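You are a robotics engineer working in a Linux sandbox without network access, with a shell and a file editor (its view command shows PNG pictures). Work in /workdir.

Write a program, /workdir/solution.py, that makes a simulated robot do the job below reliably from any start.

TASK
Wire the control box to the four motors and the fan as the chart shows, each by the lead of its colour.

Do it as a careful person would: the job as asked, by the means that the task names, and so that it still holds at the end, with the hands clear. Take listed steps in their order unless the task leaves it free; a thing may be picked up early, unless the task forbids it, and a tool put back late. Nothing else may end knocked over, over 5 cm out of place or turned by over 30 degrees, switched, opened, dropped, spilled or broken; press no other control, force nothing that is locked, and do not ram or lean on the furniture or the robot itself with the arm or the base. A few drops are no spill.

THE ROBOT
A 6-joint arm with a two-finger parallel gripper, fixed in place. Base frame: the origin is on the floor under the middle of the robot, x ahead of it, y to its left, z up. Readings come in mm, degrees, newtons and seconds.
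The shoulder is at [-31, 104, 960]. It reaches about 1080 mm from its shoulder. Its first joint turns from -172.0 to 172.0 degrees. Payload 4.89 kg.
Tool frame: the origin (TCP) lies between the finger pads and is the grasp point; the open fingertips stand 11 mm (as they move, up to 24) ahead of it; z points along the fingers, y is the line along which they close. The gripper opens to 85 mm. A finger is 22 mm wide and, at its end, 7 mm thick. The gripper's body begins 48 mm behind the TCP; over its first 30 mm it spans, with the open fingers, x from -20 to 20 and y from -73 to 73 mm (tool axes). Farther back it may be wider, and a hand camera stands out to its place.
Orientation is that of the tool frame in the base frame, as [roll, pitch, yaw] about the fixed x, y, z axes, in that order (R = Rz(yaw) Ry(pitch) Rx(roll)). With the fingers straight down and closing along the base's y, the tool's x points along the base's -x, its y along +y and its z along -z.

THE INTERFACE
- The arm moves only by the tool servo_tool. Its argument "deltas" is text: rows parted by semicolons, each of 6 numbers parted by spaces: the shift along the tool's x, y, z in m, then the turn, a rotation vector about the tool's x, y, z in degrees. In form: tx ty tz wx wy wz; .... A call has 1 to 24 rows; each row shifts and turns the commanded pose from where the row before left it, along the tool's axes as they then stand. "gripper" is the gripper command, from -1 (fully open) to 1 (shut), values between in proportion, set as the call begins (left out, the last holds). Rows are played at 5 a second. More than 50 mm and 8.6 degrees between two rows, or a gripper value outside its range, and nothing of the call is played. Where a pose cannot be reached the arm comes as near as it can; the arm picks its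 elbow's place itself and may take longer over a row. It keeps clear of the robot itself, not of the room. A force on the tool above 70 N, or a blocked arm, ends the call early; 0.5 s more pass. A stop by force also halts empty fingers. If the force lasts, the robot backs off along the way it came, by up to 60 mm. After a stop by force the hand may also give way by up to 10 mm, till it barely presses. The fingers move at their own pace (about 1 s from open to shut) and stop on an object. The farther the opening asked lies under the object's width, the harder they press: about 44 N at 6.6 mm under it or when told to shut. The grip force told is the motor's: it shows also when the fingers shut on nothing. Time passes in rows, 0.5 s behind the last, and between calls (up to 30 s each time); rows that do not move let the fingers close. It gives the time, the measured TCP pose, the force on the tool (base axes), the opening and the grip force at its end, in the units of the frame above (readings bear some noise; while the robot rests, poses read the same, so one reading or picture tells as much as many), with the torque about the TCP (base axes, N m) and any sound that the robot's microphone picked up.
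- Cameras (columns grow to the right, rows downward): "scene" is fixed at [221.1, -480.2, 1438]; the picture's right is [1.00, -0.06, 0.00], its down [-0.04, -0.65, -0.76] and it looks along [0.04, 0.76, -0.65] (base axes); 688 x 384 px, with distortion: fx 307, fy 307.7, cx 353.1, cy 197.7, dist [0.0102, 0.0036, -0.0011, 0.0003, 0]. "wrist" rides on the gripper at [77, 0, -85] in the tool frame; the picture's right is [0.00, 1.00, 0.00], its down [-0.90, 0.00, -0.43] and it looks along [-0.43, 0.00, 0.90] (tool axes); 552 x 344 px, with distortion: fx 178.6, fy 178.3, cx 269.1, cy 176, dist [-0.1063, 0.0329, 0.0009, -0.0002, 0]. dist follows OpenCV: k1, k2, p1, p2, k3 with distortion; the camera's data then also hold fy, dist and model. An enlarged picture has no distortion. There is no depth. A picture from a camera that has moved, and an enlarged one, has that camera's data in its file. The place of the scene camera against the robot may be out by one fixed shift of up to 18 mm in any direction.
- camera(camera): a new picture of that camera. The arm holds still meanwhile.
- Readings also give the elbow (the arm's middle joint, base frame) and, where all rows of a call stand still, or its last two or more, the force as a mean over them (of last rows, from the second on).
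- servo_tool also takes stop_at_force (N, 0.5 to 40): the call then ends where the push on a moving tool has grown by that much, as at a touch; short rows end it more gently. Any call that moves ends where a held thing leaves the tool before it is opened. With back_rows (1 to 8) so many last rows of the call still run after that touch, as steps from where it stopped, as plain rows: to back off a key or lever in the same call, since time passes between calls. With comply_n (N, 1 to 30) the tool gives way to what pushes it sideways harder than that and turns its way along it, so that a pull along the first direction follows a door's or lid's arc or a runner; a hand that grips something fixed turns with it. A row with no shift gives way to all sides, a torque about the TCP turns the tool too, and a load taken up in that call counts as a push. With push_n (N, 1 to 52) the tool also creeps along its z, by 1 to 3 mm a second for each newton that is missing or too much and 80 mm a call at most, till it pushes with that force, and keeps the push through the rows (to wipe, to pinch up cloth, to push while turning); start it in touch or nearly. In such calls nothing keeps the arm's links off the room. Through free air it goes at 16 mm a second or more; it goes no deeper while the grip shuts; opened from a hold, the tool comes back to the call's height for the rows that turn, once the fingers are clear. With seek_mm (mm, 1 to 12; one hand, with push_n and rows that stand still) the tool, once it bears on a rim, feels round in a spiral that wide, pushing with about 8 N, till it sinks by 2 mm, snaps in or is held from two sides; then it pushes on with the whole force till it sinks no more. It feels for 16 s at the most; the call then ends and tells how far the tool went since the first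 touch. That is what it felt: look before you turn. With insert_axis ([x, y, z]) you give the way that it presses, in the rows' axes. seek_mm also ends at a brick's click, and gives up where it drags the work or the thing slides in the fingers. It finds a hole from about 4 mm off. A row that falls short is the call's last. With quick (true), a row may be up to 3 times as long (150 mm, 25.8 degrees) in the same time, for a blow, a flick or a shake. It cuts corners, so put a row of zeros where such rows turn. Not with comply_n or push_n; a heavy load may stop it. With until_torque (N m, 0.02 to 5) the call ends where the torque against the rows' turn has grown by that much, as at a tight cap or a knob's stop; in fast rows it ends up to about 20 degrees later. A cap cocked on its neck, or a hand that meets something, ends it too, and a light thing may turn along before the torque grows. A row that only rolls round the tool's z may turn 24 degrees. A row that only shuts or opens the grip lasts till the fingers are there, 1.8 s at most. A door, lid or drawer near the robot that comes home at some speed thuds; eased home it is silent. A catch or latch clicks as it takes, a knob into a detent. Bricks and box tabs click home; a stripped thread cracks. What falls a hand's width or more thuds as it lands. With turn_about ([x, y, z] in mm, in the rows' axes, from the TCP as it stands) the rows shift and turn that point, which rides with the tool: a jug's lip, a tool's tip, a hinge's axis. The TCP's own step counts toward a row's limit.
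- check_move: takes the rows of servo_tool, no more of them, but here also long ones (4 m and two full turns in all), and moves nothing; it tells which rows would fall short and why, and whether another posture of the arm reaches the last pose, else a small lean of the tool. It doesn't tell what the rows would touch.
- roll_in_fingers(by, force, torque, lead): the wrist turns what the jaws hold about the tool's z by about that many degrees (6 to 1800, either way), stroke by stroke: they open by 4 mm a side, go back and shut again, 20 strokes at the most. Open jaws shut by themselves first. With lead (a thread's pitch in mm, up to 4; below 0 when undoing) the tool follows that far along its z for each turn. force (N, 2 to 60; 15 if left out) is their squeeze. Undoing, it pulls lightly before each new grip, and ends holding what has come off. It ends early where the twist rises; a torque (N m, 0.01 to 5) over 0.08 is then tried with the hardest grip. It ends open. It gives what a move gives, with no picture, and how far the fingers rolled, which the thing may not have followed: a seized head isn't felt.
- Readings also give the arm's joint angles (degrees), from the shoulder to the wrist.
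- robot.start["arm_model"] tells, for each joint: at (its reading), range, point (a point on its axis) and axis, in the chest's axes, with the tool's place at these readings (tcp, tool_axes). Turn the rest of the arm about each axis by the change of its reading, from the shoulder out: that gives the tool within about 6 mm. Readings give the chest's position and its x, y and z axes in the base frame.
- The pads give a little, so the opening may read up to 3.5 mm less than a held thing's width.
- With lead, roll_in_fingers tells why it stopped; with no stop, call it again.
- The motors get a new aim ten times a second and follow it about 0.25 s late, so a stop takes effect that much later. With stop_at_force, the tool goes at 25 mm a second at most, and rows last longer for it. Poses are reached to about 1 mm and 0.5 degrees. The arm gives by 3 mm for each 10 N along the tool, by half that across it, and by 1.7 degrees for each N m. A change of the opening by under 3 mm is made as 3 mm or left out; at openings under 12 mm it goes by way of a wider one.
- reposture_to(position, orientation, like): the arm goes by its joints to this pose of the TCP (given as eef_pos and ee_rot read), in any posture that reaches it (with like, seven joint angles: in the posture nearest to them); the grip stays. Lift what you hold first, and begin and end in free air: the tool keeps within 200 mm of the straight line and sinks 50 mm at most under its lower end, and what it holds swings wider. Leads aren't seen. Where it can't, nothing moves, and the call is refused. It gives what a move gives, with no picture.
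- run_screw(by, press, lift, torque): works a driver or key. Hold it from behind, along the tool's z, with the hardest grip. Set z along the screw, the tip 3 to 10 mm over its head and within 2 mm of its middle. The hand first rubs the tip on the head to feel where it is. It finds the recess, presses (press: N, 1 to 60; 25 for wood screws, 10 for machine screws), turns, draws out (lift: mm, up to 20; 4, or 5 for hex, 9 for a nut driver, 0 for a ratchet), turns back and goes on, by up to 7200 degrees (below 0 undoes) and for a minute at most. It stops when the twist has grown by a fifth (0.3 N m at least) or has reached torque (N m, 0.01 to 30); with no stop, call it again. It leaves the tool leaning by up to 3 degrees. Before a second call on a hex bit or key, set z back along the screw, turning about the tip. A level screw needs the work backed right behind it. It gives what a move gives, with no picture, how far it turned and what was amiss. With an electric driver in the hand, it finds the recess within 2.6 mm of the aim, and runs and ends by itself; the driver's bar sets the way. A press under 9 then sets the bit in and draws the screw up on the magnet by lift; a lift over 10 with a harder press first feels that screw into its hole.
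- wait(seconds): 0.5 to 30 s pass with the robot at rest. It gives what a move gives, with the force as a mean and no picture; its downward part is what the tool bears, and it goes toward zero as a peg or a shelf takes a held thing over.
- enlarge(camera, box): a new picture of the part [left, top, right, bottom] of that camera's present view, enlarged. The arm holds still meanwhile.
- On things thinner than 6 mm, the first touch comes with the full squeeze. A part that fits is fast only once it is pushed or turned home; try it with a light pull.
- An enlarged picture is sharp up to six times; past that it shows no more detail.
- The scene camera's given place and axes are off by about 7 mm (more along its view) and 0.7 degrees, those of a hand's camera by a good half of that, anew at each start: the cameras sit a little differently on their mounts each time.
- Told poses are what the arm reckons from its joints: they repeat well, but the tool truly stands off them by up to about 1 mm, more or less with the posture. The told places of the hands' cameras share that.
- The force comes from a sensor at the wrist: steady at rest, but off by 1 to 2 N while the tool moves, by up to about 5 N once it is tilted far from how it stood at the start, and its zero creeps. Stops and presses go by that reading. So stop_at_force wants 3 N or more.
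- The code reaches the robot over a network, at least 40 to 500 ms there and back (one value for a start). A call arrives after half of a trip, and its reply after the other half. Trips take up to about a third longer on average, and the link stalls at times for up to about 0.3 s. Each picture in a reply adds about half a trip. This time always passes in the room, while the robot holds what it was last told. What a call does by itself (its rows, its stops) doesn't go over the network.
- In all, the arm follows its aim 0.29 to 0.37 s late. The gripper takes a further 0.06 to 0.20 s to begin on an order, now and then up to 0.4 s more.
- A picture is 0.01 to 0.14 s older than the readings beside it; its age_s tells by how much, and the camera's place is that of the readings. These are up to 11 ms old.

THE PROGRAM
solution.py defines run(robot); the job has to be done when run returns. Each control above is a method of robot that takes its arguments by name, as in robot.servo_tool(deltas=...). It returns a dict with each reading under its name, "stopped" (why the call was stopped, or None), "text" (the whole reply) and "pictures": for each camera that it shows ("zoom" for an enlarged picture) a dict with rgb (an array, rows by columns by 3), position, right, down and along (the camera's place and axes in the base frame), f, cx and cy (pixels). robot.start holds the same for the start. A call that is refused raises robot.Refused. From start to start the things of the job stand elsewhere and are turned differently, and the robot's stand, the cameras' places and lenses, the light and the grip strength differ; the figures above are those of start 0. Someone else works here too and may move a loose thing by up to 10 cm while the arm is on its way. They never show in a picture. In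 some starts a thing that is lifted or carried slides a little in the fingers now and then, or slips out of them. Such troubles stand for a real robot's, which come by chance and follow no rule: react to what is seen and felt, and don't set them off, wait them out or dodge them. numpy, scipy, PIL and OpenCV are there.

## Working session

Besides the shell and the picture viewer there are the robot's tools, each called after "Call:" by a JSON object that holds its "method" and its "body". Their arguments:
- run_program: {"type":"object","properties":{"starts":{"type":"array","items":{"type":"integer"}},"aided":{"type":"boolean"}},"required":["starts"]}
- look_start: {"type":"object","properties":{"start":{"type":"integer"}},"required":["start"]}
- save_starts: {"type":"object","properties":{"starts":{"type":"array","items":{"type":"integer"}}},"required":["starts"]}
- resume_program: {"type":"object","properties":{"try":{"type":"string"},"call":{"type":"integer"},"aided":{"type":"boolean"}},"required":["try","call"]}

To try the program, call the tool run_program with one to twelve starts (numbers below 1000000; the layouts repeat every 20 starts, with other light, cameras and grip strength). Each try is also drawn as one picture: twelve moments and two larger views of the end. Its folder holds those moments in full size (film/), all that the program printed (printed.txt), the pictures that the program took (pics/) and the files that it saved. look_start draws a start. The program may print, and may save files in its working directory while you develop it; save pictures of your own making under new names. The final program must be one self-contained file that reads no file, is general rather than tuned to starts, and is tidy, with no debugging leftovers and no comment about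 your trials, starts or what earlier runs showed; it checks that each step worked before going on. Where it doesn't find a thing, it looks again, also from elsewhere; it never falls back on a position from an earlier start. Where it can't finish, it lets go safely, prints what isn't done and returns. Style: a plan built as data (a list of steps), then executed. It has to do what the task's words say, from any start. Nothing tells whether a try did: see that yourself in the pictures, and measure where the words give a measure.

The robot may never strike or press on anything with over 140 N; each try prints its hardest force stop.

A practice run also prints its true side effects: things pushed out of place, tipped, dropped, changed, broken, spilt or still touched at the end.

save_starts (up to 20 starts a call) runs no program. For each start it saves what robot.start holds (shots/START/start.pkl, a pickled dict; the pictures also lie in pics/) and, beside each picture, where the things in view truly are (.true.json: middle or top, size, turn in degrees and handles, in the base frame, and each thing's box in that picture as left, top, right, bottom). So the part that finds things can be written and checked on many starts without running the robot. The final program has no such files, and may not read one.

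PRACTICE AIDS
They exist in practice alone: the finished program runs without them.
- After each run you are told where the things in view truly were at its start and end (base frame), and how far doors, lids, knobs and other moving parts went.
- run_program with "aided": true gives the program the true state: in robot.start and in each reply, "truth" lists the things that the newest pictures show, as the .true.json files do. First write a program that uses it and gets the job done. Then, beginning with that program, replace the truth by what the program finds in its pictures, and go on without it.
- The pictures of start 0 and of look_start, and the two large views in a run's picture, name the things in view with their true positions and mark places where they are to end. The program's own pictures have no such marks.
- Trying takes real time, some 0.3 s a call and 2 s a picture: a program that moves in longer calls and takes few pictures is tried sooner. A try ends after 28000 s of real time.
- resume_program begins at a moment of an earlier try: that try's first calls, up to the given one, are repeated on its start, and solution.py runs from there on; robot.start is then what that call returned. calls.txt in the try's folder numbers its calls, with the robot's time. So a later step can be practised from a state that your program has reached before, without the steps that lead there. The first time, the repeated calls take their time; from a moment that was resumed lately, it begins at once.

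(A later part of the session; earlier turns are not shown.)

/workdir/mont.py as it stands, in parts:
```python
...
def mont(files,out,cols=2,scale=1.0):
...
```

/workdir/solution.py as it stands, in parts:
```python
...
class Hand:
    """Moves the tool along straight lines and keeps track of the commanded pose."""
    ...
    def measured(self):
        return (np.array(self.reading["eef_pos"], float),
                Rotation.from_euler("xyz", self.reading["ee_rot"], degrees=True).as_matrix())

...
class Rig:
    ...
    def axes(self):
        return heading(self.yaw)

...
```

View /workdir/pics/a.png

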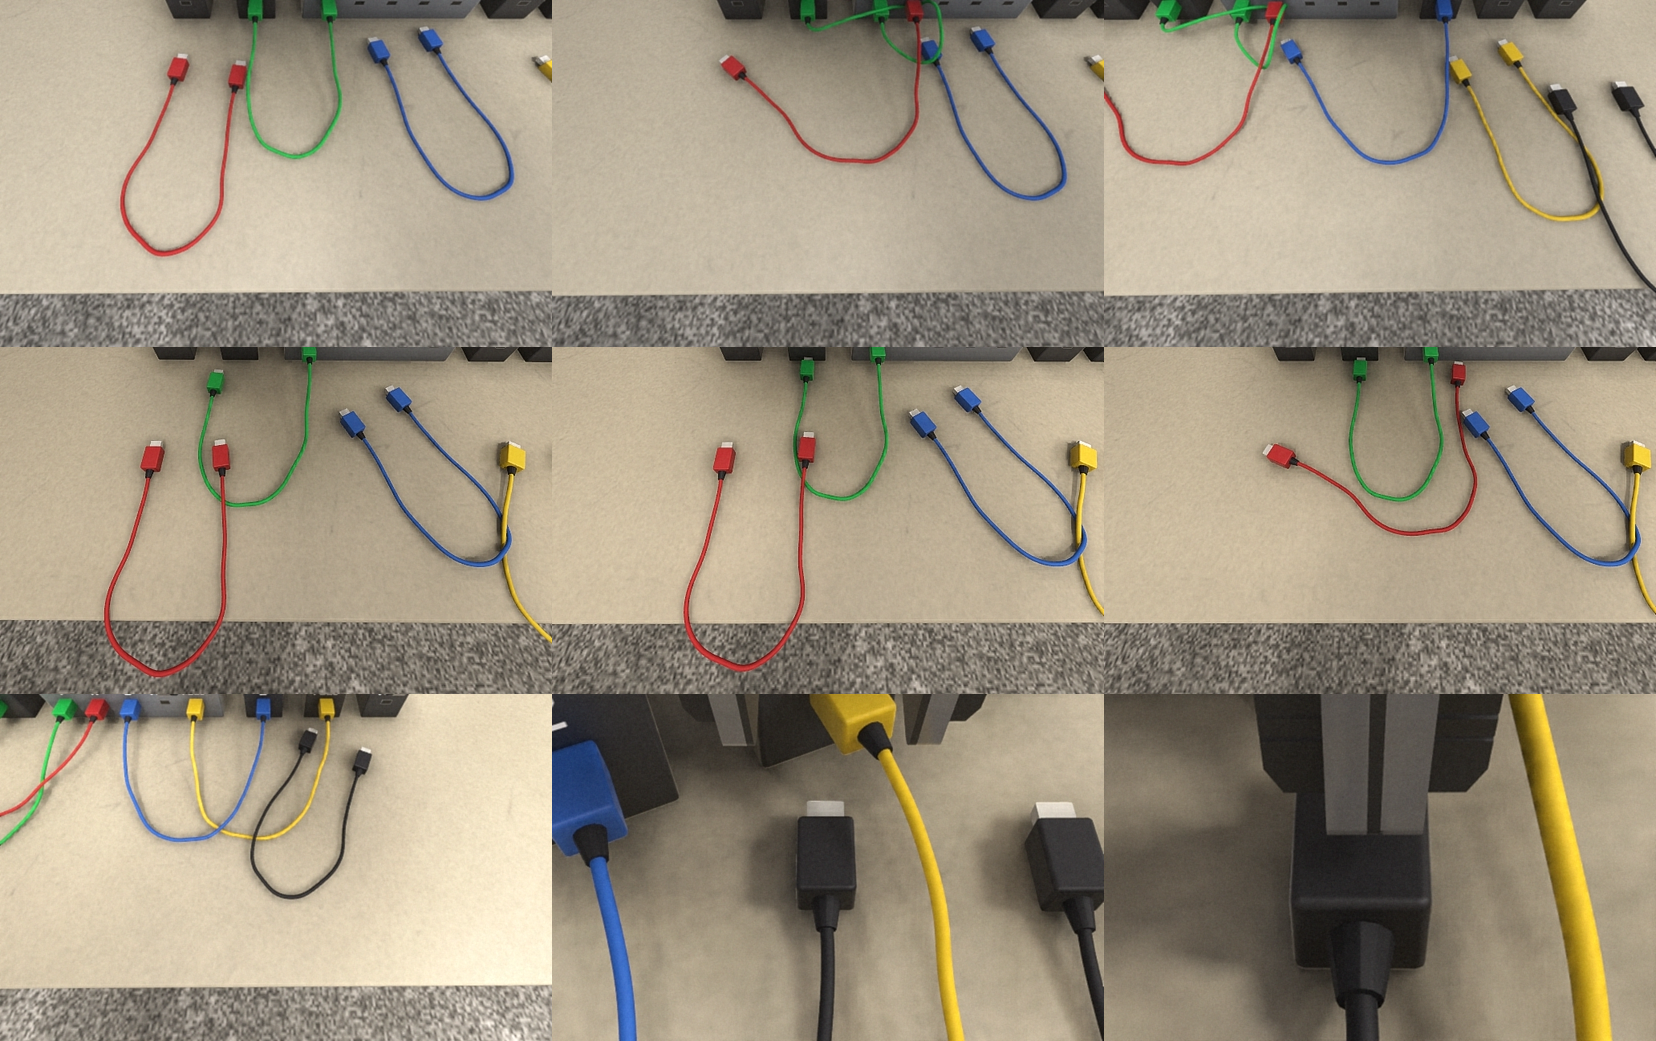

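```bash
cd /workdir && ls && cat src/10_core.py
```

```text
base.py
dev.py
exp1.py
geo.py
mont.py
montage.py
pics
runs
shots
show.py
solution.py
spy.py
src
start0
t_ba.py
"""Wire the control box to the four motors and the fan, as the chart on the bench shows.

Lengths are in mm, angles in degrees and forces in N, all in the robot's base frame.
"""
import itertools
from dataclasses import dataclass, field

import cv2
import numpy as np
from scipy import ndimage
from scipy.optimize import least_squares, linear_sum_assignment
from scipy.spatial.transform import Rotation

UP = np.array([0.0, 0.0, 1.0])

# The hand.
FULL_OPENING = 85.0
CAMERA_IN_TOOL = np.array([77.0, 0.0, -85.0])

# The devices.
NAMES = ("X", "Y", "Z", "FEED", "FAN")
SOCKET_HEIGHT = 36.0        # of a socket's middle over the bench
RIM = (14.0, 8.6)           # width and height of the light line round a socket
FACE_SCALE = 4.0            # pixels to the mm in straightened pictures of the fronts


class Trouble(Exception):
    """A step did not work out."""


# ---------------------------------------------------------------- geometry

def unit(v):
    return v / np.linalg.norm(v, axis=-1, keepdims=True)


def turn(rotvec):
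    return Rotation.from_rotvec(rotvec, degrees=True).as_matrix()


def heading(yaw):
    """Axes (ahead, left, up) as columns, turned by yaw about the vertical."""
    return turn([0.0, 0.0, yaw])


def yaw_of(v):
    return float(np.degrees(np.arctan2(v[1], v[0])))


def wrap(angle):
    return (angle + 180.0) % 360.0 - 180.0


def tool_axes(yaw, lean):
    """Fingers down, leaning ahead by `lean`, and closing across the direction `yaw`."""
    return heading(yaw) @ turn([0.0, -lean, 0.0]) @ np.diag([-1.0, 1.0, -1.0])


class View:
    """One picture with its camera model; `mount` corrects the camera's told place and axes."""

    def __init__(self, picture, mount=np.zeros(6)):
        self.picture = picture
        self.rgb = np.ascontiguousarray(picture["rgb"])
        told = np.array([picture["right"], picture["down"], picture["along"]], float)
        self.position = np.array(picture["position"], float) + mount[:3] @ told
        self.axes = turn(mount[3:]) @ told
        self.focal = np.array([picture["f"], picture.get("fy", picture["f"])], float)
        self.middle = np.array([picture["cx"], picture["cy"]], float)
        self.dist = np.array(picture.get("dist", np.zeros(5)), float)

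    def project(self, points):
        c = (np.asarray(points, float) - self.position) @ self.axes.T
        depth = np.maximum(c[..., 2], 1e-3)
        x, y = np.clip(c[..., 0] / depth, -4, 4), np.clip(c[..., 1] / depth, -4, 4)
        if self.dist.any():
            k1, k2, p1, p2, k3 = self.dist
            r2 = x * x + y * y
            gain = 1 + k1 * r2 + k2 * r2 ** 2 + k3 * r2 ** 3
            x, y = (x * gain + 2 * p1 * x * y + p2 * (r2 + 2 * x * x),
                    y * gain + p1 * (r2 + 2 * y * y) + 2 * p2 * x * y)
        return np.stack([x, y], -1) * self.focal + self.middle

    def shows(self, pixels, margin=0):
        height, width = self.rgb.shape[:2]
        return ((pixels[..., 0] >= margin) & (pixels[..., 0] <= width - 1 - margin)
                & (pixels[..., 1] >= margin) & (pixels[..., 1] <= height - 1 - margin))

    def sample(self, points):
        """Colours at a grid of points in space, and which of these the picture shows."""
        pixels = self.project(points).astype(np.float32)
        colours = cv2.remap(self.rgb.astype(np.float32), pixels[..., 0], pixels[..., 1],
                            cv2.INTER_LINEAR, borderMode=cv2.BORDER_REPLICATE)
        return colours, self.shows(pixels)


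def plane_grid(origin, across, down, columns, rows):
    """Points origin + column * across + row * down, as an image."""
    return (np.asarray(origin, float) + np.asarray(columns, float)[None, :, None] * across
            + np.asarray(rows, float)[:, None, None] * down)


# ---------------------------------------------------------------- the arm

class Hand:
    """Moves the tool along straight lines and keeps track of the commanded pose."""

    def __init__(self, robot):
        self.robot = robot
        self.reading = robot.start
        self.position, self.axes = self.measured()
        self.lens = robot.start["pictures"]["wrist"]
        self.mount = np.zeros(6)
        self.heard = ""

    def measured(self):
        return (np.array(self.reading["eef_pos"], float),
                Rotation.from_euler("xyz", self.reading["ee_rot"], degrees=True).as_matrix())

    @property
    def width(self):
        return float(self.reading["width"])

    @property
    def force(self):
        return np.array(self.reading.get("mean force", self.reading["wrist_force"]), float)

    def rows(self, way, step):
        """Rows through the waypoints (position, axes), each with the pose that it ends in."""
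        position, axes, rows = self.position, self.axes, []
        for goal, goal_axes in way:
            shift = np.asarray(goal, float) - position
            rotvec = Rotation.from_matrix(axes.T @ goal_axes).as_rotvec(degrees=True)
            count = int(max(np.linalg.norm(shift) / step, np.linalg.norm(rotvec) / 8.0)) + 1
            for _ in range(count):
                row = np.r_[axes.T @ shift / count / 1000.0, rotvec / count]
                position, axes = position + shift / count, axes @ turn(rotvec / count)
                rows.append((row, position, axes))
        return rows

    def move(self, way=(), step=45.0, rest=1, opening=None, **options):
        """Go through the waypoints, then rest for some rows. Returns why it stopped early, or None."""
        rows = self.rows(way, step)
        rows += [(np.zeros(6), *(rows[-1][1:] if rows else (self.position, self.axes)))] * rest
        if opening is not None:
            options["gripper"] = 1.0 - 2.0 * opening / FULL_OPENING
        self.heard = ""
        for first in range(0, len(rows), 24):
            part = rows[first:first + 24]
            self.reading = self.robot.servo_tool(deltas=self.as_text(part), **options)
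            self.heard += " ".join(line for line in self.reading["text"].splitlines() if line.startswith("heard"))
            if self.reading["stopped"]:
                self.position, self.axes = self.measured()
                return self.reading["stopped"]
            self.position, self.axes = part[-1][1:]
        return None

    @staticmethod
    def as_text(rows):
        return ";".join(" ".join(f"{v:.6f}" for v in row) for row, _, _ in rows)

    def shift(self, by, **options):
        return self.move([(self.position + by, self.axes)], **options)

    def put_camera(self, place, yaw, lean, **options):
        axes = tool_axes(yaw, lean)
        return self.move([(place - axes @ CAMERA_IN_TOOL, axes)], **options)

    def look(self, box=None):
        """A wrist picture: all of it, or the part `box` enlarged."""
        if box is None:
            return View(self.robot.camera(camera="wrist")["pictures"]["wrist"], self.mount)
        box = [int(round(v)) for v in box]
        return View(self.robot.enlarge(camera="wrist", box=box)["pictures"]["zoom"], self.mount)

    def wide_view(self):
        """The wrist camera's model at the present pose, without taking a picture."""
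        start = self.robot.start
        start_axes = Rotation.from_euler("xyz", start["ee_rot"], degrees=True).as_matrix()
        position, axes = self.measured()
        moved = axes @ start_axes.T
        picture = {key: moved @ self.lens[key] for key in ("right", "down", "along")}
        picture["position"] = position + moved @ (np.array(self.lens["position"]) - start["eef_pos"])
        return View({**self.lens, **picture}, self.mount)

    def look_at(self, point, span):
        """An enlarged picture round a point, `span` pixels of the whole picture wide."""
        height, width = self.lens["rgb"].shape[:2]
        half = np.array([span, span * height / width]) / 2
        middle = np.clip(self.wide_view().project(point), half, np.array([width, height]) - half)
        return self.look(np.r_[middle - half, middle + half])
```

```bash
cd /workdir && cat src/20_row.py && cat dev.py spy.py exp1.py mont.py
```

```text
# ---------------------------------------------------------------- the bench and the row of devices

def vividness(rgb):
    """How far each pixel is from grey: 0 for grey, towards 1 for a pure colour."""
    return np.ptp(rgb, axis=-1) / (rgb.max(axis=-1) + 20.0)


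def bench_height(left, right):
    """The level at which the coloured leads of two pictures fall onto each other."""
    def agreement(z):
        grid = plane_grid([0, 0, z], np.array([0, 1.0, 0]), np.array([1.0, 0, 0]),
                          np.arange(-600, 600, 4), np.arange(300, 1100, 4))
        (a, seen_a), (b, seen_b) = left.sample(grid), right.sample(grid)
        a, b = (np.clip(vividness(v) - 0.3, 0, None)[..., None] * (v - v.mean(-1, keepdims=True))
                for v in (a, b))
        both = seen_a & seen_b
        return (a * b)[both].sum() / np.sqrt((a * a)[both].sum() * (b * b)[both].sum() + 1e-9)

    levels = np.arange(500.0, 900.0, 4.0)
    scores = [agreement(z) for z in levels]
    if max(scores) < 0.25:
        return None
    return levels[int(np.argmax(scores))] - 4.0


def find_row(views, bench):
    """The line where the dark fronts of the devices meet the bench: (its middle, yaw, half length)."""
    step, best = 2.0, None
    ahead, along = np.arange(400, 1150, step), np.arange(-700, 700, step)
    for yaw in np.arange(-20.0, 20.1, 1.0):
        axes = heading(yaw)
        grid = plane_grid([0, 0, bench], axes[:, 1], axes[:, 0], along, ahead)
        edges = []
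        for view in views:
            colours, seen = view.sample(grid)
            light = colours.max(-1)
            before = np.roll(ndimage.uniform_filter1d(light, 3, axis=0), 3, axis=0)
            behind = np.roll(ndimage.maximum_filter1d(light, 9, axis=0), -5, axis=0)
            edges.append(np.clip(3 * (0.85 - behind / (before + 5.0)), 0, 1) * seen)
        edge = ndimage.grey_opening(np.min(edges, axis=0), size=(1, 13))
        score = ndimage.uniform_filter1d(edge, int(760 / step), axis=1, mode="constant")
        i, j = np.unravel_index(np.argmax(score), score.shape)
        if best is None or score[i, j] > best[0]:
            on = (edge[i - 1:i + 2].max(0) > 0.3) & (np.abs(along - along[j]) < 480)
            best = (score[i, j], yaw, ahead[i], along[on])
    score, yaw, x, span = best
    if score < 0.2:
        return None
    return heading(yaw) @ [x, (span.min() + span.max()) / 2, bench], yaw, np.ptp(span) / 2


def rim_sides():
    """Filters for the four sides of a socket: a light line, darker within than without."""
    y, z = np.meshgrid(np.arange(-40, 41) / FACE_SCALE, np.arange(-28, 29) / FACE_SCALE)
    sides = []
    for outward, lengthwise, half, span in ((y, z, RIM[0] / 2, RIM[1] / 2), (z, y, RIM[1] / 2, RIM[0] / 2)):
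        for sign in (1, -1):
            line, within, without = (np.exp(-0.5 * ((sign * outward - half - off) / 0.35) ** 2)
                                     * (np.abs(lengthwise) < span - 1.2) for off in (0.0, -1.2, 1.2))
            side = line / line.sum() - 0.6 * within / within.sum() - 0.4 * without / without.sum()
            sides.append(side.astype(np.float32))
    return sides


def peak_offset(before, at, after):
    """Where the parabola through three neighbouring values peaks, from the middle one."""
    return 0.5 * (before - after) / np.minimum(before - 2 * at + after, -1e-9)


def find_rims(view, middle, yaw, reach):
    """Points where empty sockets show on the upright plane through `middle`."""
    left = heading(yaw)[:, 1]
    columns = np.arange(-reach, reach, 1 / FACE_SCALE)
    rows = np.arange(-20, 20, 1 / FACE_SCALE)
    colours, seen = view.sample(plane_grid(middle, left, UP, columns, rows))
    light = np.log(colours.mean(-1) + 20.0)
    sides = np.array([cv2.filter2D(light, -1, side) for side in rim_sides()])
    score = np.prod(np.maximum(sides, 1e-3), axis=0) ** 0.25
    peaks = (score == ndimage.maximum_filter(score, (121, 101))) & (sides.min(0) > 0.04) & (score > 0.08)
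    found = []
    for i, j in zip(*np.nonzero(peaks[24:-24, 40:-40])):
        i, j = i + 24, j + 40
        if seen[i - 24:i + 25, j - 36:j + 37].all():
            across = columns[j] + peak_offset(*score[i, j - 1:j + 2]) / FACE_SCALE
            up = rows[i] + peak_offset(*score[i - 1:i + 2, j]) / FACE_SCALE
            found.append(middle + across * left + up * UP)
    return found


def adjust(pictures, mount, middle, yaw, reach):
    """Fit the sockets' places and the camera's mount to where the pictures show the sockets."""
    left = heading(yaw)[:, 1]
    sightings = []
    for index, picture in enumerate(pictures):
        view = View(picture, mount)
        sightings += [(point, index, view.project(point)) for point in find_rims(view, middle, yaw, reach)]
    sightings.sort(key=lambda s: s[0] @ left)
    gaps = np.nonzero(np.diff([s[0] @ left for s in sightings]) > 14.0)[0] + 1
    groups = [[sightings[k] for k in part] for part in np.split(np.arange(len(sightings)), gaps)]
    groups = [g for g in groups if len({index for _, index, _ in g}) >= 2]
    if len(groups) < 4:
        raise Trouble("too few sockets in sight")

    def misses(x):
        views = [View(picture, x[:6]) for picture in pictures]
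        places = x[6:].reshape(-1, 3)
        pixels = [views[index].project(place) - pixel for place, g in zip(places, groups) for _, index, pixel in g]
        return np.r_[np.ravel(pixels), x[:3] / 20.0, x[3:6]]

    guess = np.r_[mount, np.ravel([np.median([s[0] for s in g], axis=0) for g in groups])]
    fit = least_squares(misses, least_squares(misses, guess, loss="soft_l1").x, loss="cauchy", f_scale=0.7)
    return fit.x[:6], fit.x[6:].reshape(-1, 3)


def line_of(places):
    """Middle and facing of the line through the sockets."""
    slope = np.polyfit(places[:, 1], places[:, 0], 1)[0]
    middle = places.mean(0)
    yaw = -float(np.degrees(np.arctan(slope)))
    left = heading(yaw)[:, 1]
    along = (places - middle) @ left
    return middle + left * (along.min() + along.max()) / 2, yaw


# ---------------------------------------------------------------- reading

def word_shape(ink):
    """The first word in a patch of ink (0 to 1), at a standard size, and the log of its aspect."""
    rows = np.nonzero((ink > 0.5).any(1))[0]
    columns = np.nonzero((ink > 0.5).any(0))[0]
    if len(rows) < 4 or len(columns) < 3:
        return None
    height = rows[-1] - rows[0] + 1
    spaces = np.nonzero(np.diff(columns) > 0.36 * height)[0]
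    last = columns[spaces[0]] if len(spaces) else columns[-1]
    shape = cv2.resize(ink[rows[0]:rows[-1] + 1, columns[0]:last + 1].astype(np.float32), (48, 24),
                       interpolation=cv2.INTER_AREA)
    shape = cv2.GaussianBlur(shape, (0, 0), 1.2)
    return unit((shape - shape.mean()).ravel()), np.log((last - columns[0] + 1) / height)


def likeness(ink):
    """How much the first word in a patch of ink looks like each of NAMES."""
    seen = word_shape(ink)
    if seen is None:
        return np.zeros(len(NAMES))
    scores = []
    for name in NAMES:
        canvas = np.zeros((140, 460), np.uint8)
        cv2.putText(canvas, name, (20, 115), cv2.FONT_HERSHEY_SIMPLEX, 4.0, 255, 17)
        shape, aspect = word_shape(canvas / 255.0)
        scores.append(seen[0] @ shape - max(abs(seen[1] - aspect) - 0.25, 0.0))
    return np.array(scores)


def light_ink(grey):
    """Light lettering on a darker ground, as values from 0 to 1."""
    ground, top = np.percentile(grey, 35), np.percentile(grey, 99)
    return np.clip((grey - ground) / max(top - ground, 25.0), 0, 1)


def label_likeness(views, socket, yaw):
    """How much the label over a socket looks like each of NAMES, in the pictures that show it best."""
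    grid = plane_grid(socket, -heading(yaw)[:, 1], -UP, np.arange(-20, 20, 0.25), np.arange(-27.5, -12.5, 0.25))
    scores = [likeness(light_ink(colours.mean(-1)))
              for colours, seen in (view.sample(grid) for view in views) if seen.all()]
    return np.mean(sorted(scores, key=np.max)[-2:], axis=0) if scores else np.zeros(len(NAMES))


def name_each(scores):
    """Give each of five labels its own name."""
    scores = np.array(scores)
    rows, columns = linear_sum_assignment(-scores)
    if scores[rows, columns].min() < 0.35:
        raise Trouble("a label can't be read")
    return [NAMES[c] for c in columns]


@dataclass
class Rig:
    """The row of devices: sockets are keyed ("box" or "load", name)."""
    middle: np.ndarray
    yaw: float
    sockets: dict

    @property
    def axes(self):
        return heading(self.yaw)

    @property
    def bench(self):
        return self.middle[2] - SOCKET_HEIGHT

    def local(self, points):
        """(ahead of the fronts, to the left of the row's middle, over the bench)."""
        return (np.asarray(points) - self.middle) @ self.axes + SOCKET_HEIGHT * UP

    def world(self, ahead, left, height):
        return self.middle + self.axes @ [ahead, left, height - SOCKET_HEIGHT]


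def locate_row(hand):
    """Find the row roughly, from high up; if it doesn't show, look from elsewhere."""
    for x, y, z in ((430, 0, 1180), (350, 0, 1250), (480, 200, 1150), (480, -200, 1150)):
        views = []
        for side in (120, -120):
            hand.put_camera(np.array([x, y + side, z], float), 0.0, 20.0, opening=FULL_OPENING)
            views.append(hand.look())
        bench = bench_height(*views)
        row = None if bench is None else find_row(views, bench)
        if row is not None:
            yield row


def survey_row(hand, foot, yaw, half):
    """Look at the sockets from many sides: this gives their places, their names and the camera's mount."""
    middle, pictures = foot + SOCKET_HEIGHT * UP, []
    stations = [(along, 0, 35, 170, 125) for along in np.linspace(45 - half, half - 45, 7)]
    stations += [(50, -30, 35, 170, 125), (50, 0, 5, 120, 155), (50, 30, 35, 170, 125), (50, 0, 55, 200, 95)]
    for along, swing, lean, back, up in stations:
        aim = middle + heading(yaw)[:, 1] * along
        hand.put_camera(aim + heading(yaw + swing) @ [-back, 0, up], yaw + swing, lean, rest=2)
        pictures.append(hand.look_at(aim, 220).picture)
    mount = np.zeros(6)
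    for _ in range(2):
        mount, places = adjust(pictures, mount, middle, yaw, half + 30)
        middle, yaw = line_of(places)
    if len(places) != 2 * len(NAMES):
        raise Trouble(f"{len(places)} sockets in sight")
    along = (places - middle) @ heading(yaw)[:, 1]
    count = len(NAMES)
    first = int(np.argmin(along[count - 1:] - along[:1 - count]))
    on_box = np.isin(np.arange(len(places)), np.arange(first, first + count))
    views = [View(picture, mount) for picture in pictures]
    sockets = {}
    for side, group in (("box", places[on_box]), ("load", places[~on_box])):
        names = name_each([label_likeness(views, place, yaw) for place in group])
        sockets.update({(side, name): place for name, place in zip(names, group)})
    hand.mount = mount
    return Rig(middle, yaw, sockets)
import glob,json,cv2,numpy as np,os,pickle
def lib():
    g={}
    exec(compile(''.join(open(f).read() for f in sorted(glob.glob('/workdir/src/*.py'))),'lib','exec'),g)
    return g
def pic(f):
    p=json.load(open(f[:-3]+'json')); p['rgb']=cv2.imread(f)[:,:,::-1].copy(); return p
def pics(d): return [pic(f) for f in sorted(glob.glob(d+'/pics/*.png'))]

class Spy:
    def __init__(s,robot): s._r=robot; s.start=robot.start; s.Refused=robot.Refused; s.truth=None; s.log=[]; s.n=0
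    def __getattr__(s,k):
        f=getattr(s._r,k)
        def g(**kw):
            r=f(**kw); s.n+=1
            if r.get('pictures') and 'truth' in r: s.truth=r['truth']
            return r
        return g
def plugs(robot,col):
    T=robot.truth; T=T['things'] if isinstance(T,dict) else T
    return [t for t in T if t['name']==col+' plug']
def run(robot):
    import pickle
    np.set_printoptions(precision=1,suppress=True)
    robot=Spy(robot); h=Hand(robot)
    rig=survey_row(h,*next(locate_row(h)))
    L=10; data=[]
    log=open('log.txt','w')
    def pr(*a): print(*a,file=log,flush=True)
    pr(h.mount,rig.middle)
    h.put_camera(rig.world(-250,0,330),0,45,rest=2); chart=[h.look([159,70,379,207]).picture,h.look([131,40,407,212]).picture]
    for col,name in [('green','Y'),('red','X'),('blue','Z'),('yellow','FEED'),('black','FAN')]:
        todo=sorted([rig.sockets['box',name],rig.sockets['load',name]],key=lambda p:p[1])
        for n in range(2):
            rec=dict(col=col); data.append(rec)
            ym=rig.local(np.mean([rig.sockets['box',name],rig.sockets['load',name]],0))[1]
            h.put_camera(rig.world(-270,ym,330),0,10,opening=85)
            rec['over']=h.look([110,0,428,198]).picture; rec['over_truth']=robot.truth
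            P=[t for t in plugs(robot,col) if not(rig.local(t['centre'])[0]>-15 and abs(t['centre'][2]-776)<2)]
            if len(P)<2-n:
                h.look(); P=[t for t in plugs(robot,col) if not(rig.local(t['centre'])[0]>-15 and abs(t['centre'][2]-776)<2)]
            P.sort(key=lambda t:t['centre'][1])
            if n==0:
                k=int(np.argmax([P[1]['centre'][1]-todo[0][1],todo[1][1]-P[0]['centre'][1]])); t=P[k]; S=todo.pop(k)
            else: t=P[0]; S=todo[0]
            c=np.array(t['centre']); rec['views']=[]
            aim=c-heading(t['yaw']+90)[:,0]*0
            for dx,dy,lean in ((-110,105,15),(-110,-105,15),(15,0,-10)):
                h.put_camera(c+[dx,dy,205 if dx<0 else 225],0,lean,rest=2)
                rec['views'].append(h.look_at(aim,200).picture)
            t=min(plugs(robot,col),key=lambda t:np.linalg.norm(t['centre']-c)); c=np.array(t['centre']); yaw=t['yaw']+90
            rec['truth']=t
            pr(col,n,c,yaw,t['tilt'],t['foot_top_z'],'call',robot.n)
            H=heading(yaw); R=tool_axes(yaw,L)
            off=np.array([5.5,0,-21.5])
            tcp=c-H@off
            h.move([(tcp+[0,0,70],R)],opening=32,rest=2)
            rec['hover']=h.look_at(c,160).picture
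            st=h.move([(tcp,R)],step=15,rest=1,stop_at_force=8); f0=h.force
            h.move(rest=3,opening=0); pr('  grip',h.width,f0,h.force,st)
            rec['grip']=(h.look_at(c,92).picture,h.measured())
            if st or abs(h.width-18)>1:
                h.move(rest=2,opening=32); h.shift([0,0,70]); print('skip',col,n); break
            R2=tool_axes(rig.yaw,L); A=rig.axes
            home=S-A@(off+[13,0,0])-[0,0,0.4]
            pre=home-A[:,0]*13
            up=tcp+[0,0,55]; up[0]=min(up[0],pre[0]-20)
            st=h.move([(up,R),(pre+[-8,0,27],R2),(pre+[-2,0,0],R2)],step=22,rest=2,stop_at_force=8)
            if st: 
                pr('  STOP',st,h.force); print('stop',col,n); h.look(); h.move(rest=2,opening=32); h.shift([0,0,70]); break
            rec['pre']=(h.look_at(pre+off,92).picture,h.measured()); rec['pre_truth']=[t for t in plugs(robot,col) if np.linalg.norm(t['centre']-pre)<40]
            pr('  pre',h.force,h.width,[(np.array(t['centre'])-pre-off+[2,0,0],t['yaw'],t['tilt']) for t in rec['pre_truth']])
            lg=[]
            for d in (-4,1,4,7,10,13):
                h.move([(home+A[:,0]*d,R2)],step=3,rest=2)
                lg.append(f'{(h.measured()[0]-home)} {h.force[0]:.0f} {h.heard}')
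                if h.heard or h.force[0]<-45: break
            pr('  ',lg)
            h.move([(home,R2)],rest=2); f=h.force
            h.move(rest=2,opening=30)
            h.move([(home+[-4,0,50],R2)],step=25)
    h.put_camera(rig.world(-270,0,400),0,10,opening=85)
    h.look([110,0,428,198])
    seats=[]
    for y in (-250,-80,80,260):
        h.put_camera(rig.world(-110,y,210),0,10,rest=2); seats.append(h.look_at(rig.world(-13,y,36),200).picture)
    pickle.dump((h.mount,rig.middle,rig.yaw,rig.sockets,data,chart,seats),open('out.pkl','wb'))
import sys, cv2, numpy as np
def mont(files,out,cols=2,scale=1.0):
    ims=[cv2.imread(f) if isinstance(f,str) else f for f in files]
    ims=[cv2.resize(i,None,fx=scale,fy=scale,interpolation=cv2.INTER_CUBIC if scale>1 else cv2.INTER_AREA) for i in ims]
    h=max(i.shape[0] for i in ims);w=max(i.shape[1] for i in ims)
    rows=(len(ims)+cols-1)//cols
    M=np.zeros((rows*h,cols*w,3),np.uint8)
    for k,i in enumerate(ims):
        M[k//cols*h:k//cols*h+i.shape[0],k%cols*w:k%cols*w+i.shape[1]]=i
        if isinstance(files[k],str): cv2.putText(M,files[k].split('/')[-1][:-4],(k%cols*w+3,k//cols*h+14),0,0.45,(0,0,255),1)
    cv2.imwrite(out,M)
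if __name__=='__main__':
    mont(sys.argv[4:],sys.argv[1],int(sys.argv[2]),float(sys.argv[3]))
```

```bash
cd /workdir && cat runs/011_start14/log.txt; ls runs/011_start14; cat runs/011_start14/calls.txt | sed -n 30,80p | cut -c1-260
```

```text
[-3.1 -4.2  0.3 -0.4  0.1  0.2] [859.6 -55.6 776.7]
green 0 [786. 123. 748.] -18.0 90 [740.0, 756.0] call 37
  grip 17.9 [-0.2  0.1 -0.2] [-0.1  0.  -0.1] None
  pre [-0.3  0.6 -0.1] 17.9 [(array([ 0.3, -0.6, -0.1]), -90.0, 90)]
   ['[-6.7 -0.2  0.3] -12 ', '[-3.8  0.4  0.5] -18 ', '[0.6 0.4 0.5] -17 heard: snap']
green 1 [813. 195. 748.] -6.0 90 [740.0, 756.0] call 58
  grip 17.9 [-0.2  0.3 -0.2] [-0.1  0.1 -0.1] None
  pre [-0.5  0.3 -0.1] 17.9 [(array([-0.4, -0.6, -0.3]), -90.0, 90)]
   ['[-7.9 -1.2 -0.1] -15 ', '[-7.6 -1.1  0.2] -32 ', '[-7.4 -1.   0.4] -40 ', '[-5.9 -1.  -0.6] -46 ']
red 0 [718. 160. 748.] -4.0 90 [740.0, 756.0] call 80
  grip 17.9 [-1.4  0.6 -0.5] [-1.3  0.4  0. ] None
  pre [-0.7  0.4 -0.2] 17.9 [(array([ 0.2, -1.5, -0. ]), -90.0, 90)]
   ['[-8.4 -1.5 -0.3] -18 ', '[-8.2 -1.4 -0. ] -34 ', '[-7.8 -1.1 -0.2] -43 ', '[-6.  -1.2 -1.2] -47 ']
red 1 [830.  27. 748.] -10.0 90 [740.0, 756.0] call 102
  grip 17.9 [-0.6 -0.5 -0.1] [-0.7 -0.5 -0.1] None
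  pre [-0.3  0.5 -0.2] 17.9 [(array([-0.6, -1.3,  0.1]), -90.0, 90)]
   ['[-6.  -1.4 -0.7] -10 ', '[-5.8 -1.3 -0.4] -26 ', '[-5.6 -1.1 -0.3] -37 ', '[-5.  -1.1 -0.1] -44 ', '[-3.6 -0.9 -1.1] -47 ']
blue 0 [788. -50. 748.] 27.0 90 [740.0, 756.0] call 125
  grip 17.9 [-0.8  0.7  0.7] [-0.7  0.6  0.9] None
  pre [-0.  -0.2 -1. ] 17.9 [(array([ 1.3, -1.5, -0.2]), -90.0, 90)]
   ['[-7.7 -2.  -0.5] -18 ', '[-7.4 -2.2 -0.2] -34 ', '[-7.2 -2.1 -0.1] -44 ', '[-5.8 -2.  -1.3] -47 ']
blue 1 [ 837. -197.  748.] -13.0 90 [740.0, 756.0] call 147
  grip 17.9 [-0.4 -0.2 -0.8] [-0.3 -0.3 -0.5] None
  pre [ 0.2  0.1 -0.1] 17.9 [(array([-0.7, -7.4, -0.1]), -90.0, 90)]
   ['[-9.8 -6.7 -2.4] -13 ', '[-9.6 -6.7 -2.1] -31 ', '[-9.3 -6.7 -2.1] -40 ', '[-8.4 -6.9 -2.5] -46 ']
yellow 0 [ 726. -203.  748.] -51.0 89 [740.0, 757.0] call 169
  grip 17.9 [-0.1  0.  -1. ] [-0.2 -0.1 -0.9] stopped in row 5: the force on the tool changed by as much as was asked; the commanded pose now lies on the row's line, as far along as the tool got
black 0 [ 694. -281.  748.] 5.0 90 [740.0, 756.0] call 184
  grip 17.9 [ 0.1 -0.3  0. ] [-0.1 -0.3 -0.1] None
  pre [-0.4 -0.3  0. ] 17.9 [(array([-0.5, -0.5, -0.2]), -90.0, 90)]
   ['[-6.5  0.   0.3] -11 ', '[-3.6  0.5  0.6] -16 ', '[1.  0.5 0.2] -16 heard: snap']
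black 1 [ 705. -339.  748.] -80.0 90 [740.0, 756.0] call 205
  grip 17.9 [-0.3 -0.4 -0.1] [-0.4 -0.3 -0.3] None
  pre [-0.3 -0.1 -0.9] 17.9 [(array([ 0.1, -0.4, -0.1]), -90.0, 90)]
   ['[-7.2  0.2  1.1] -13 ', '[-3.5  0.4  1.2] -17 ', '[0.7 0.7 1.2] -15 heard: snap']
calls.txt
film
film.png
log.txt
out.pkl
pics
printed.txt
solution.py
30 47.6 s servo_tool
31 47.8 s enlarge
32 50.2 s servo_tool
33 50.5 s enlarge
34 52.9 s servo_tool
35 53.2 s enlarge
36 55.4 s servo_tool
37 55.7 s enlarge
38 57.9 s servo_tool
39 58.2 s enlarge
40 62.2 s servo_tool
41 64.1 s servo_tool
42 64.3 s enlarge
43 71.8 s servo_tool
44 72.1 s enlarge
45 74.3 s servo_tool
46 76.0 s servo_tool
47 77.5 s servo_tool
48 79.0 s servo_tool
49 80.6 s servo_tool
50 82.3 s servo_tool
51 84.4 s servo_tool
52 84.6 s enlarge
53 87.2 s servo_tool
54 87.5 s enlarge
55 90.0 s servo_tool
56 90.2 s enlarge
57 92.5 s servo_tool
58 92.7 s enlarge
59 94.8 s servo_tool
60 95.1 s enlarge
61 99.1 s servo_tool
62 101.2 s servo_tool
63 101.4 s enlarge
64 107.5 s servo_tool
65 107.8 s enlarge
66 110.0 s servo_tool
67 111.7 s servo_tool
68 113.1 s servo_tool
69 114.8 s servo_tool
70 116.3 s servo_tool
71 118.4 s servo_tool
72 120.0 s servo_tool
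73 122.1 s servo_tool
74 122.4 s enlarge
75 124.6 s servo_tool
76 124.9 s enlarge
77 127.3 s servo_tool
78 127.6 s enlarge
79 129.8 s servo_tool
80 130.1 s enlarge
```

```bash
cd /workdir && cat > v1.py <<'E'
import pickle,sys,cv2,numpy as np
from mont import mont
s=sys.argv[1]
mount,mid,yaw,socks,data,chart,seats=pickle.load(open(f'runs/011_start{s}/out.pkl','rb'))
ims=[]
for k in map(int,sys.argv[2:]):
    r=data[k]
    for p in [r['over']]+r['views']+[r['hover'],r['grip'][0]]:
        ims.append(np.ascontiguousarray(p['rgb'][::-1,::-1,::-1]))
print([i.shape for i in ims])
mont(ims,'pics/v1.png',3,0.8)
E
python3 v1.py 8 0 2
```

```text
[(347, 552, 3), (347, 552, 3), (347, 552, 3), (347, 552, 3), (347, 552, 3), (347, 552, 3), (347, 552, 3), (347, 552, 3), (347, 552, 3), (347, 552, 3), (347, 552, 3), (347, 552, 3)]
```

View /workdir/pics/v1.png

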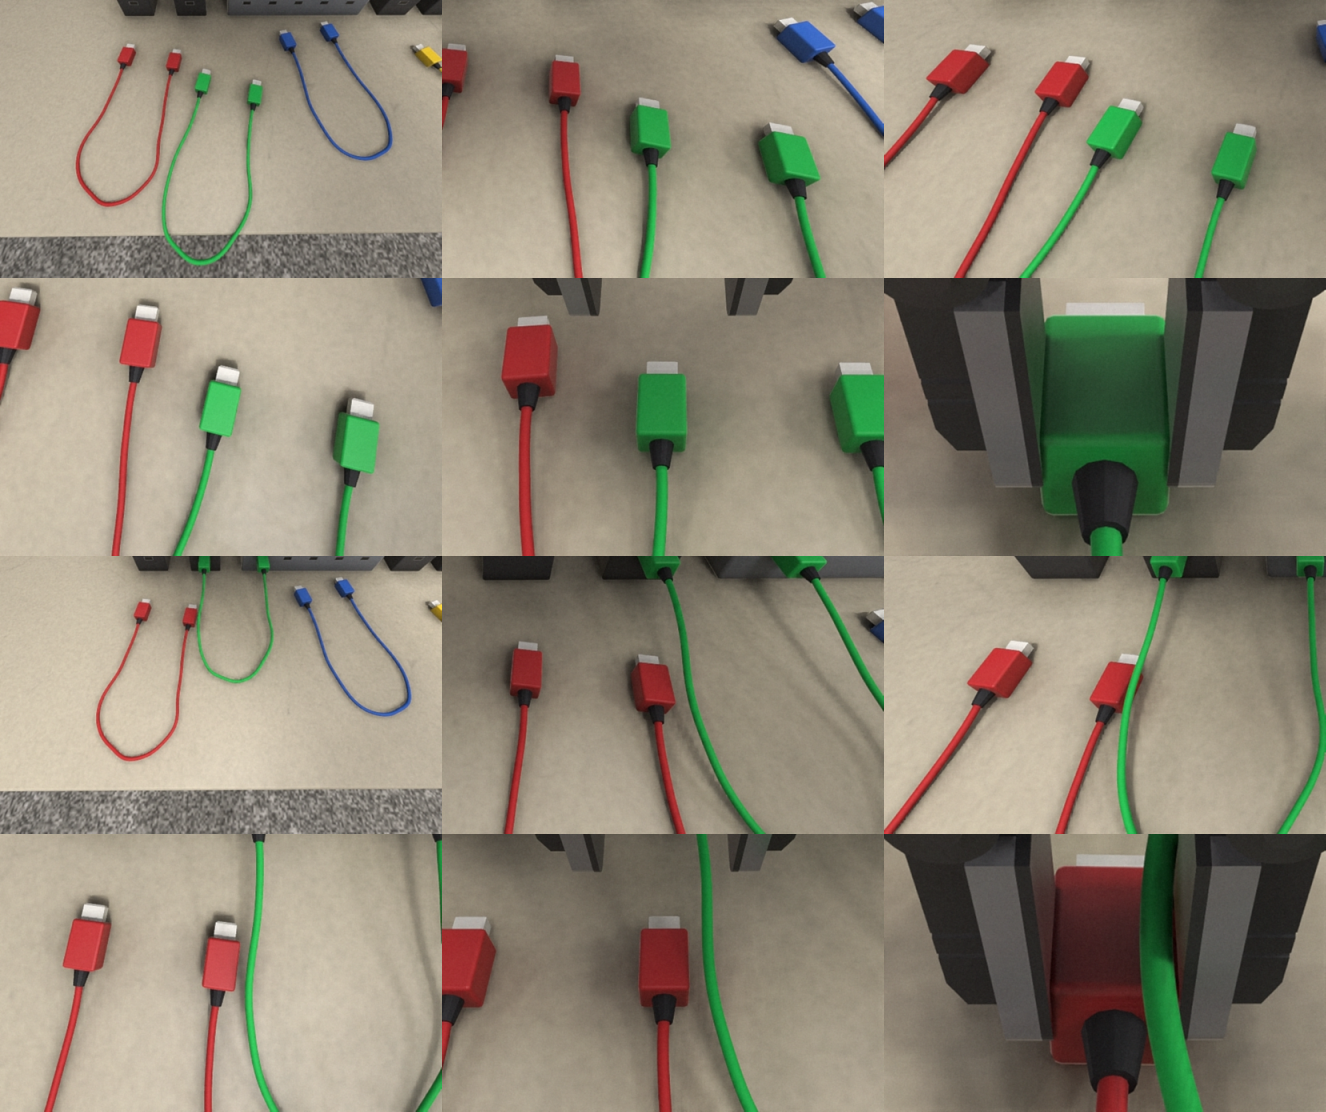

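```bash
cd /workdir && cat > dbg1.py <<'E'
_mv=Hand.move
_lg=open('moves.txt','w')
def _move(s,*a,**k):
    r=_mv(s,*a,**k)
    p,R=s.measured()
    extra=[l for l in s.reading['text'].splitlines() if not l.split(':')[0] in ('time_s','eef_pos','ee_rot','wrist_force','wrist_torque','width','grasp_force','joint angles','elbow','chest position','chest axes','mean force')]
    print(s.robot.n,np.round(s.position,1),np.round(p-s.position,1),np.round(Rotation.from_matrix(R@s.axes.T).as_rotvec(degrees=True),2),np.round(s.force),{x:y for x,y in k.items() if x!='step'},extra,file=_lg,flush=True)
    return r
Hand.move=_move
E
cat src/*.py spy.py dbg1.py exp1.py > solution.py
```

```text
(no output)
```

Call:
{"method": "run_program", "body": {"starts": [14], "aided": true}}

```text
start 14: the program ran to its end; ended at 457 s after 247 calls; force stops 0; side effects: none; picture: runs/012_start14/film.png
truly, at the start (base frame, mm): red lead middle [596.0, 214.0, 743.0]; red plug middle [705.0, 254.0, 748.0], turned -90.0 degrees; red plug middle [707.0, 178.0, 748.0], turned -89.0 degrees; green lead middle [694.0, 193.0, 743.0]; green plug middle [810.0, 195.0, 748.0], turned -108.0 degrees; green plug middle [786.0, 123.0, 748.0], turned -108.0 degrees; blue lead middle [673.0, -68.0, 745.0]; blue plug middle [752.0, 16.0, 748.0], turned -62.0 degrees; blue plug middle [788.0, -50.0, 748.0], turned -63.0 degrees; yellow lead middle [601.0, -166.0, 744.0]; yellow plug middle [708.0, -162.0, 749.0], turned -120.0 degrees; yellow plug middle [700.0, -232.0, 748.0], turned -102.0 degrees; black lead middle [588.0, -328.0, 742.0]; black plug middle [694.0, -281.0, 748.0], turned -85.0 degrees; black plug middle [700.0, -357.0, 748.0], turned -85.0 degrees
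truly, at the end (base frame, mm): red lead middle [751.0, 141.0, 761.0]; red plug middle [847.0, 260.0, 776.0], turned -89.0 degrees; red plug middle [847.0, 24.0, 776.0], turned -90.0 degrees; green lead middle [740.0, 119.0, 756.0]; green plug middle [847.0, 165.0, 776.0], turned -90.0 degrees; green plug middle [847.0, 68.0, 776.0], turned -90.0 degrees; blue lead middle [744.0, -110.0, 757.0]; blue plug middle [847.0, -20.0, 776.0], turned -90.0 degrees; blue plug middle [847.0, -200.0, 776.0], turned -91.0 degrees; yellow lead middle [744.0, -194.0, 756.0]; yellow plug middle [847.0, -108.0, 776.0], turned -90.0 degrees; yellow plug middle [846.0, -285.0, 776.0], turned -90.0 degrees; black lead middle [771.0, -217.0, 766.0]; black plug middle [847.0, -64.0, 776.0], turned -89.0 degrees; black plug middle [847.0, -370.0, 776.0], turned -90.0 degrees; wiring chart middle [1107.0, -84.0, 873.0], turned -98.0 degrees
```

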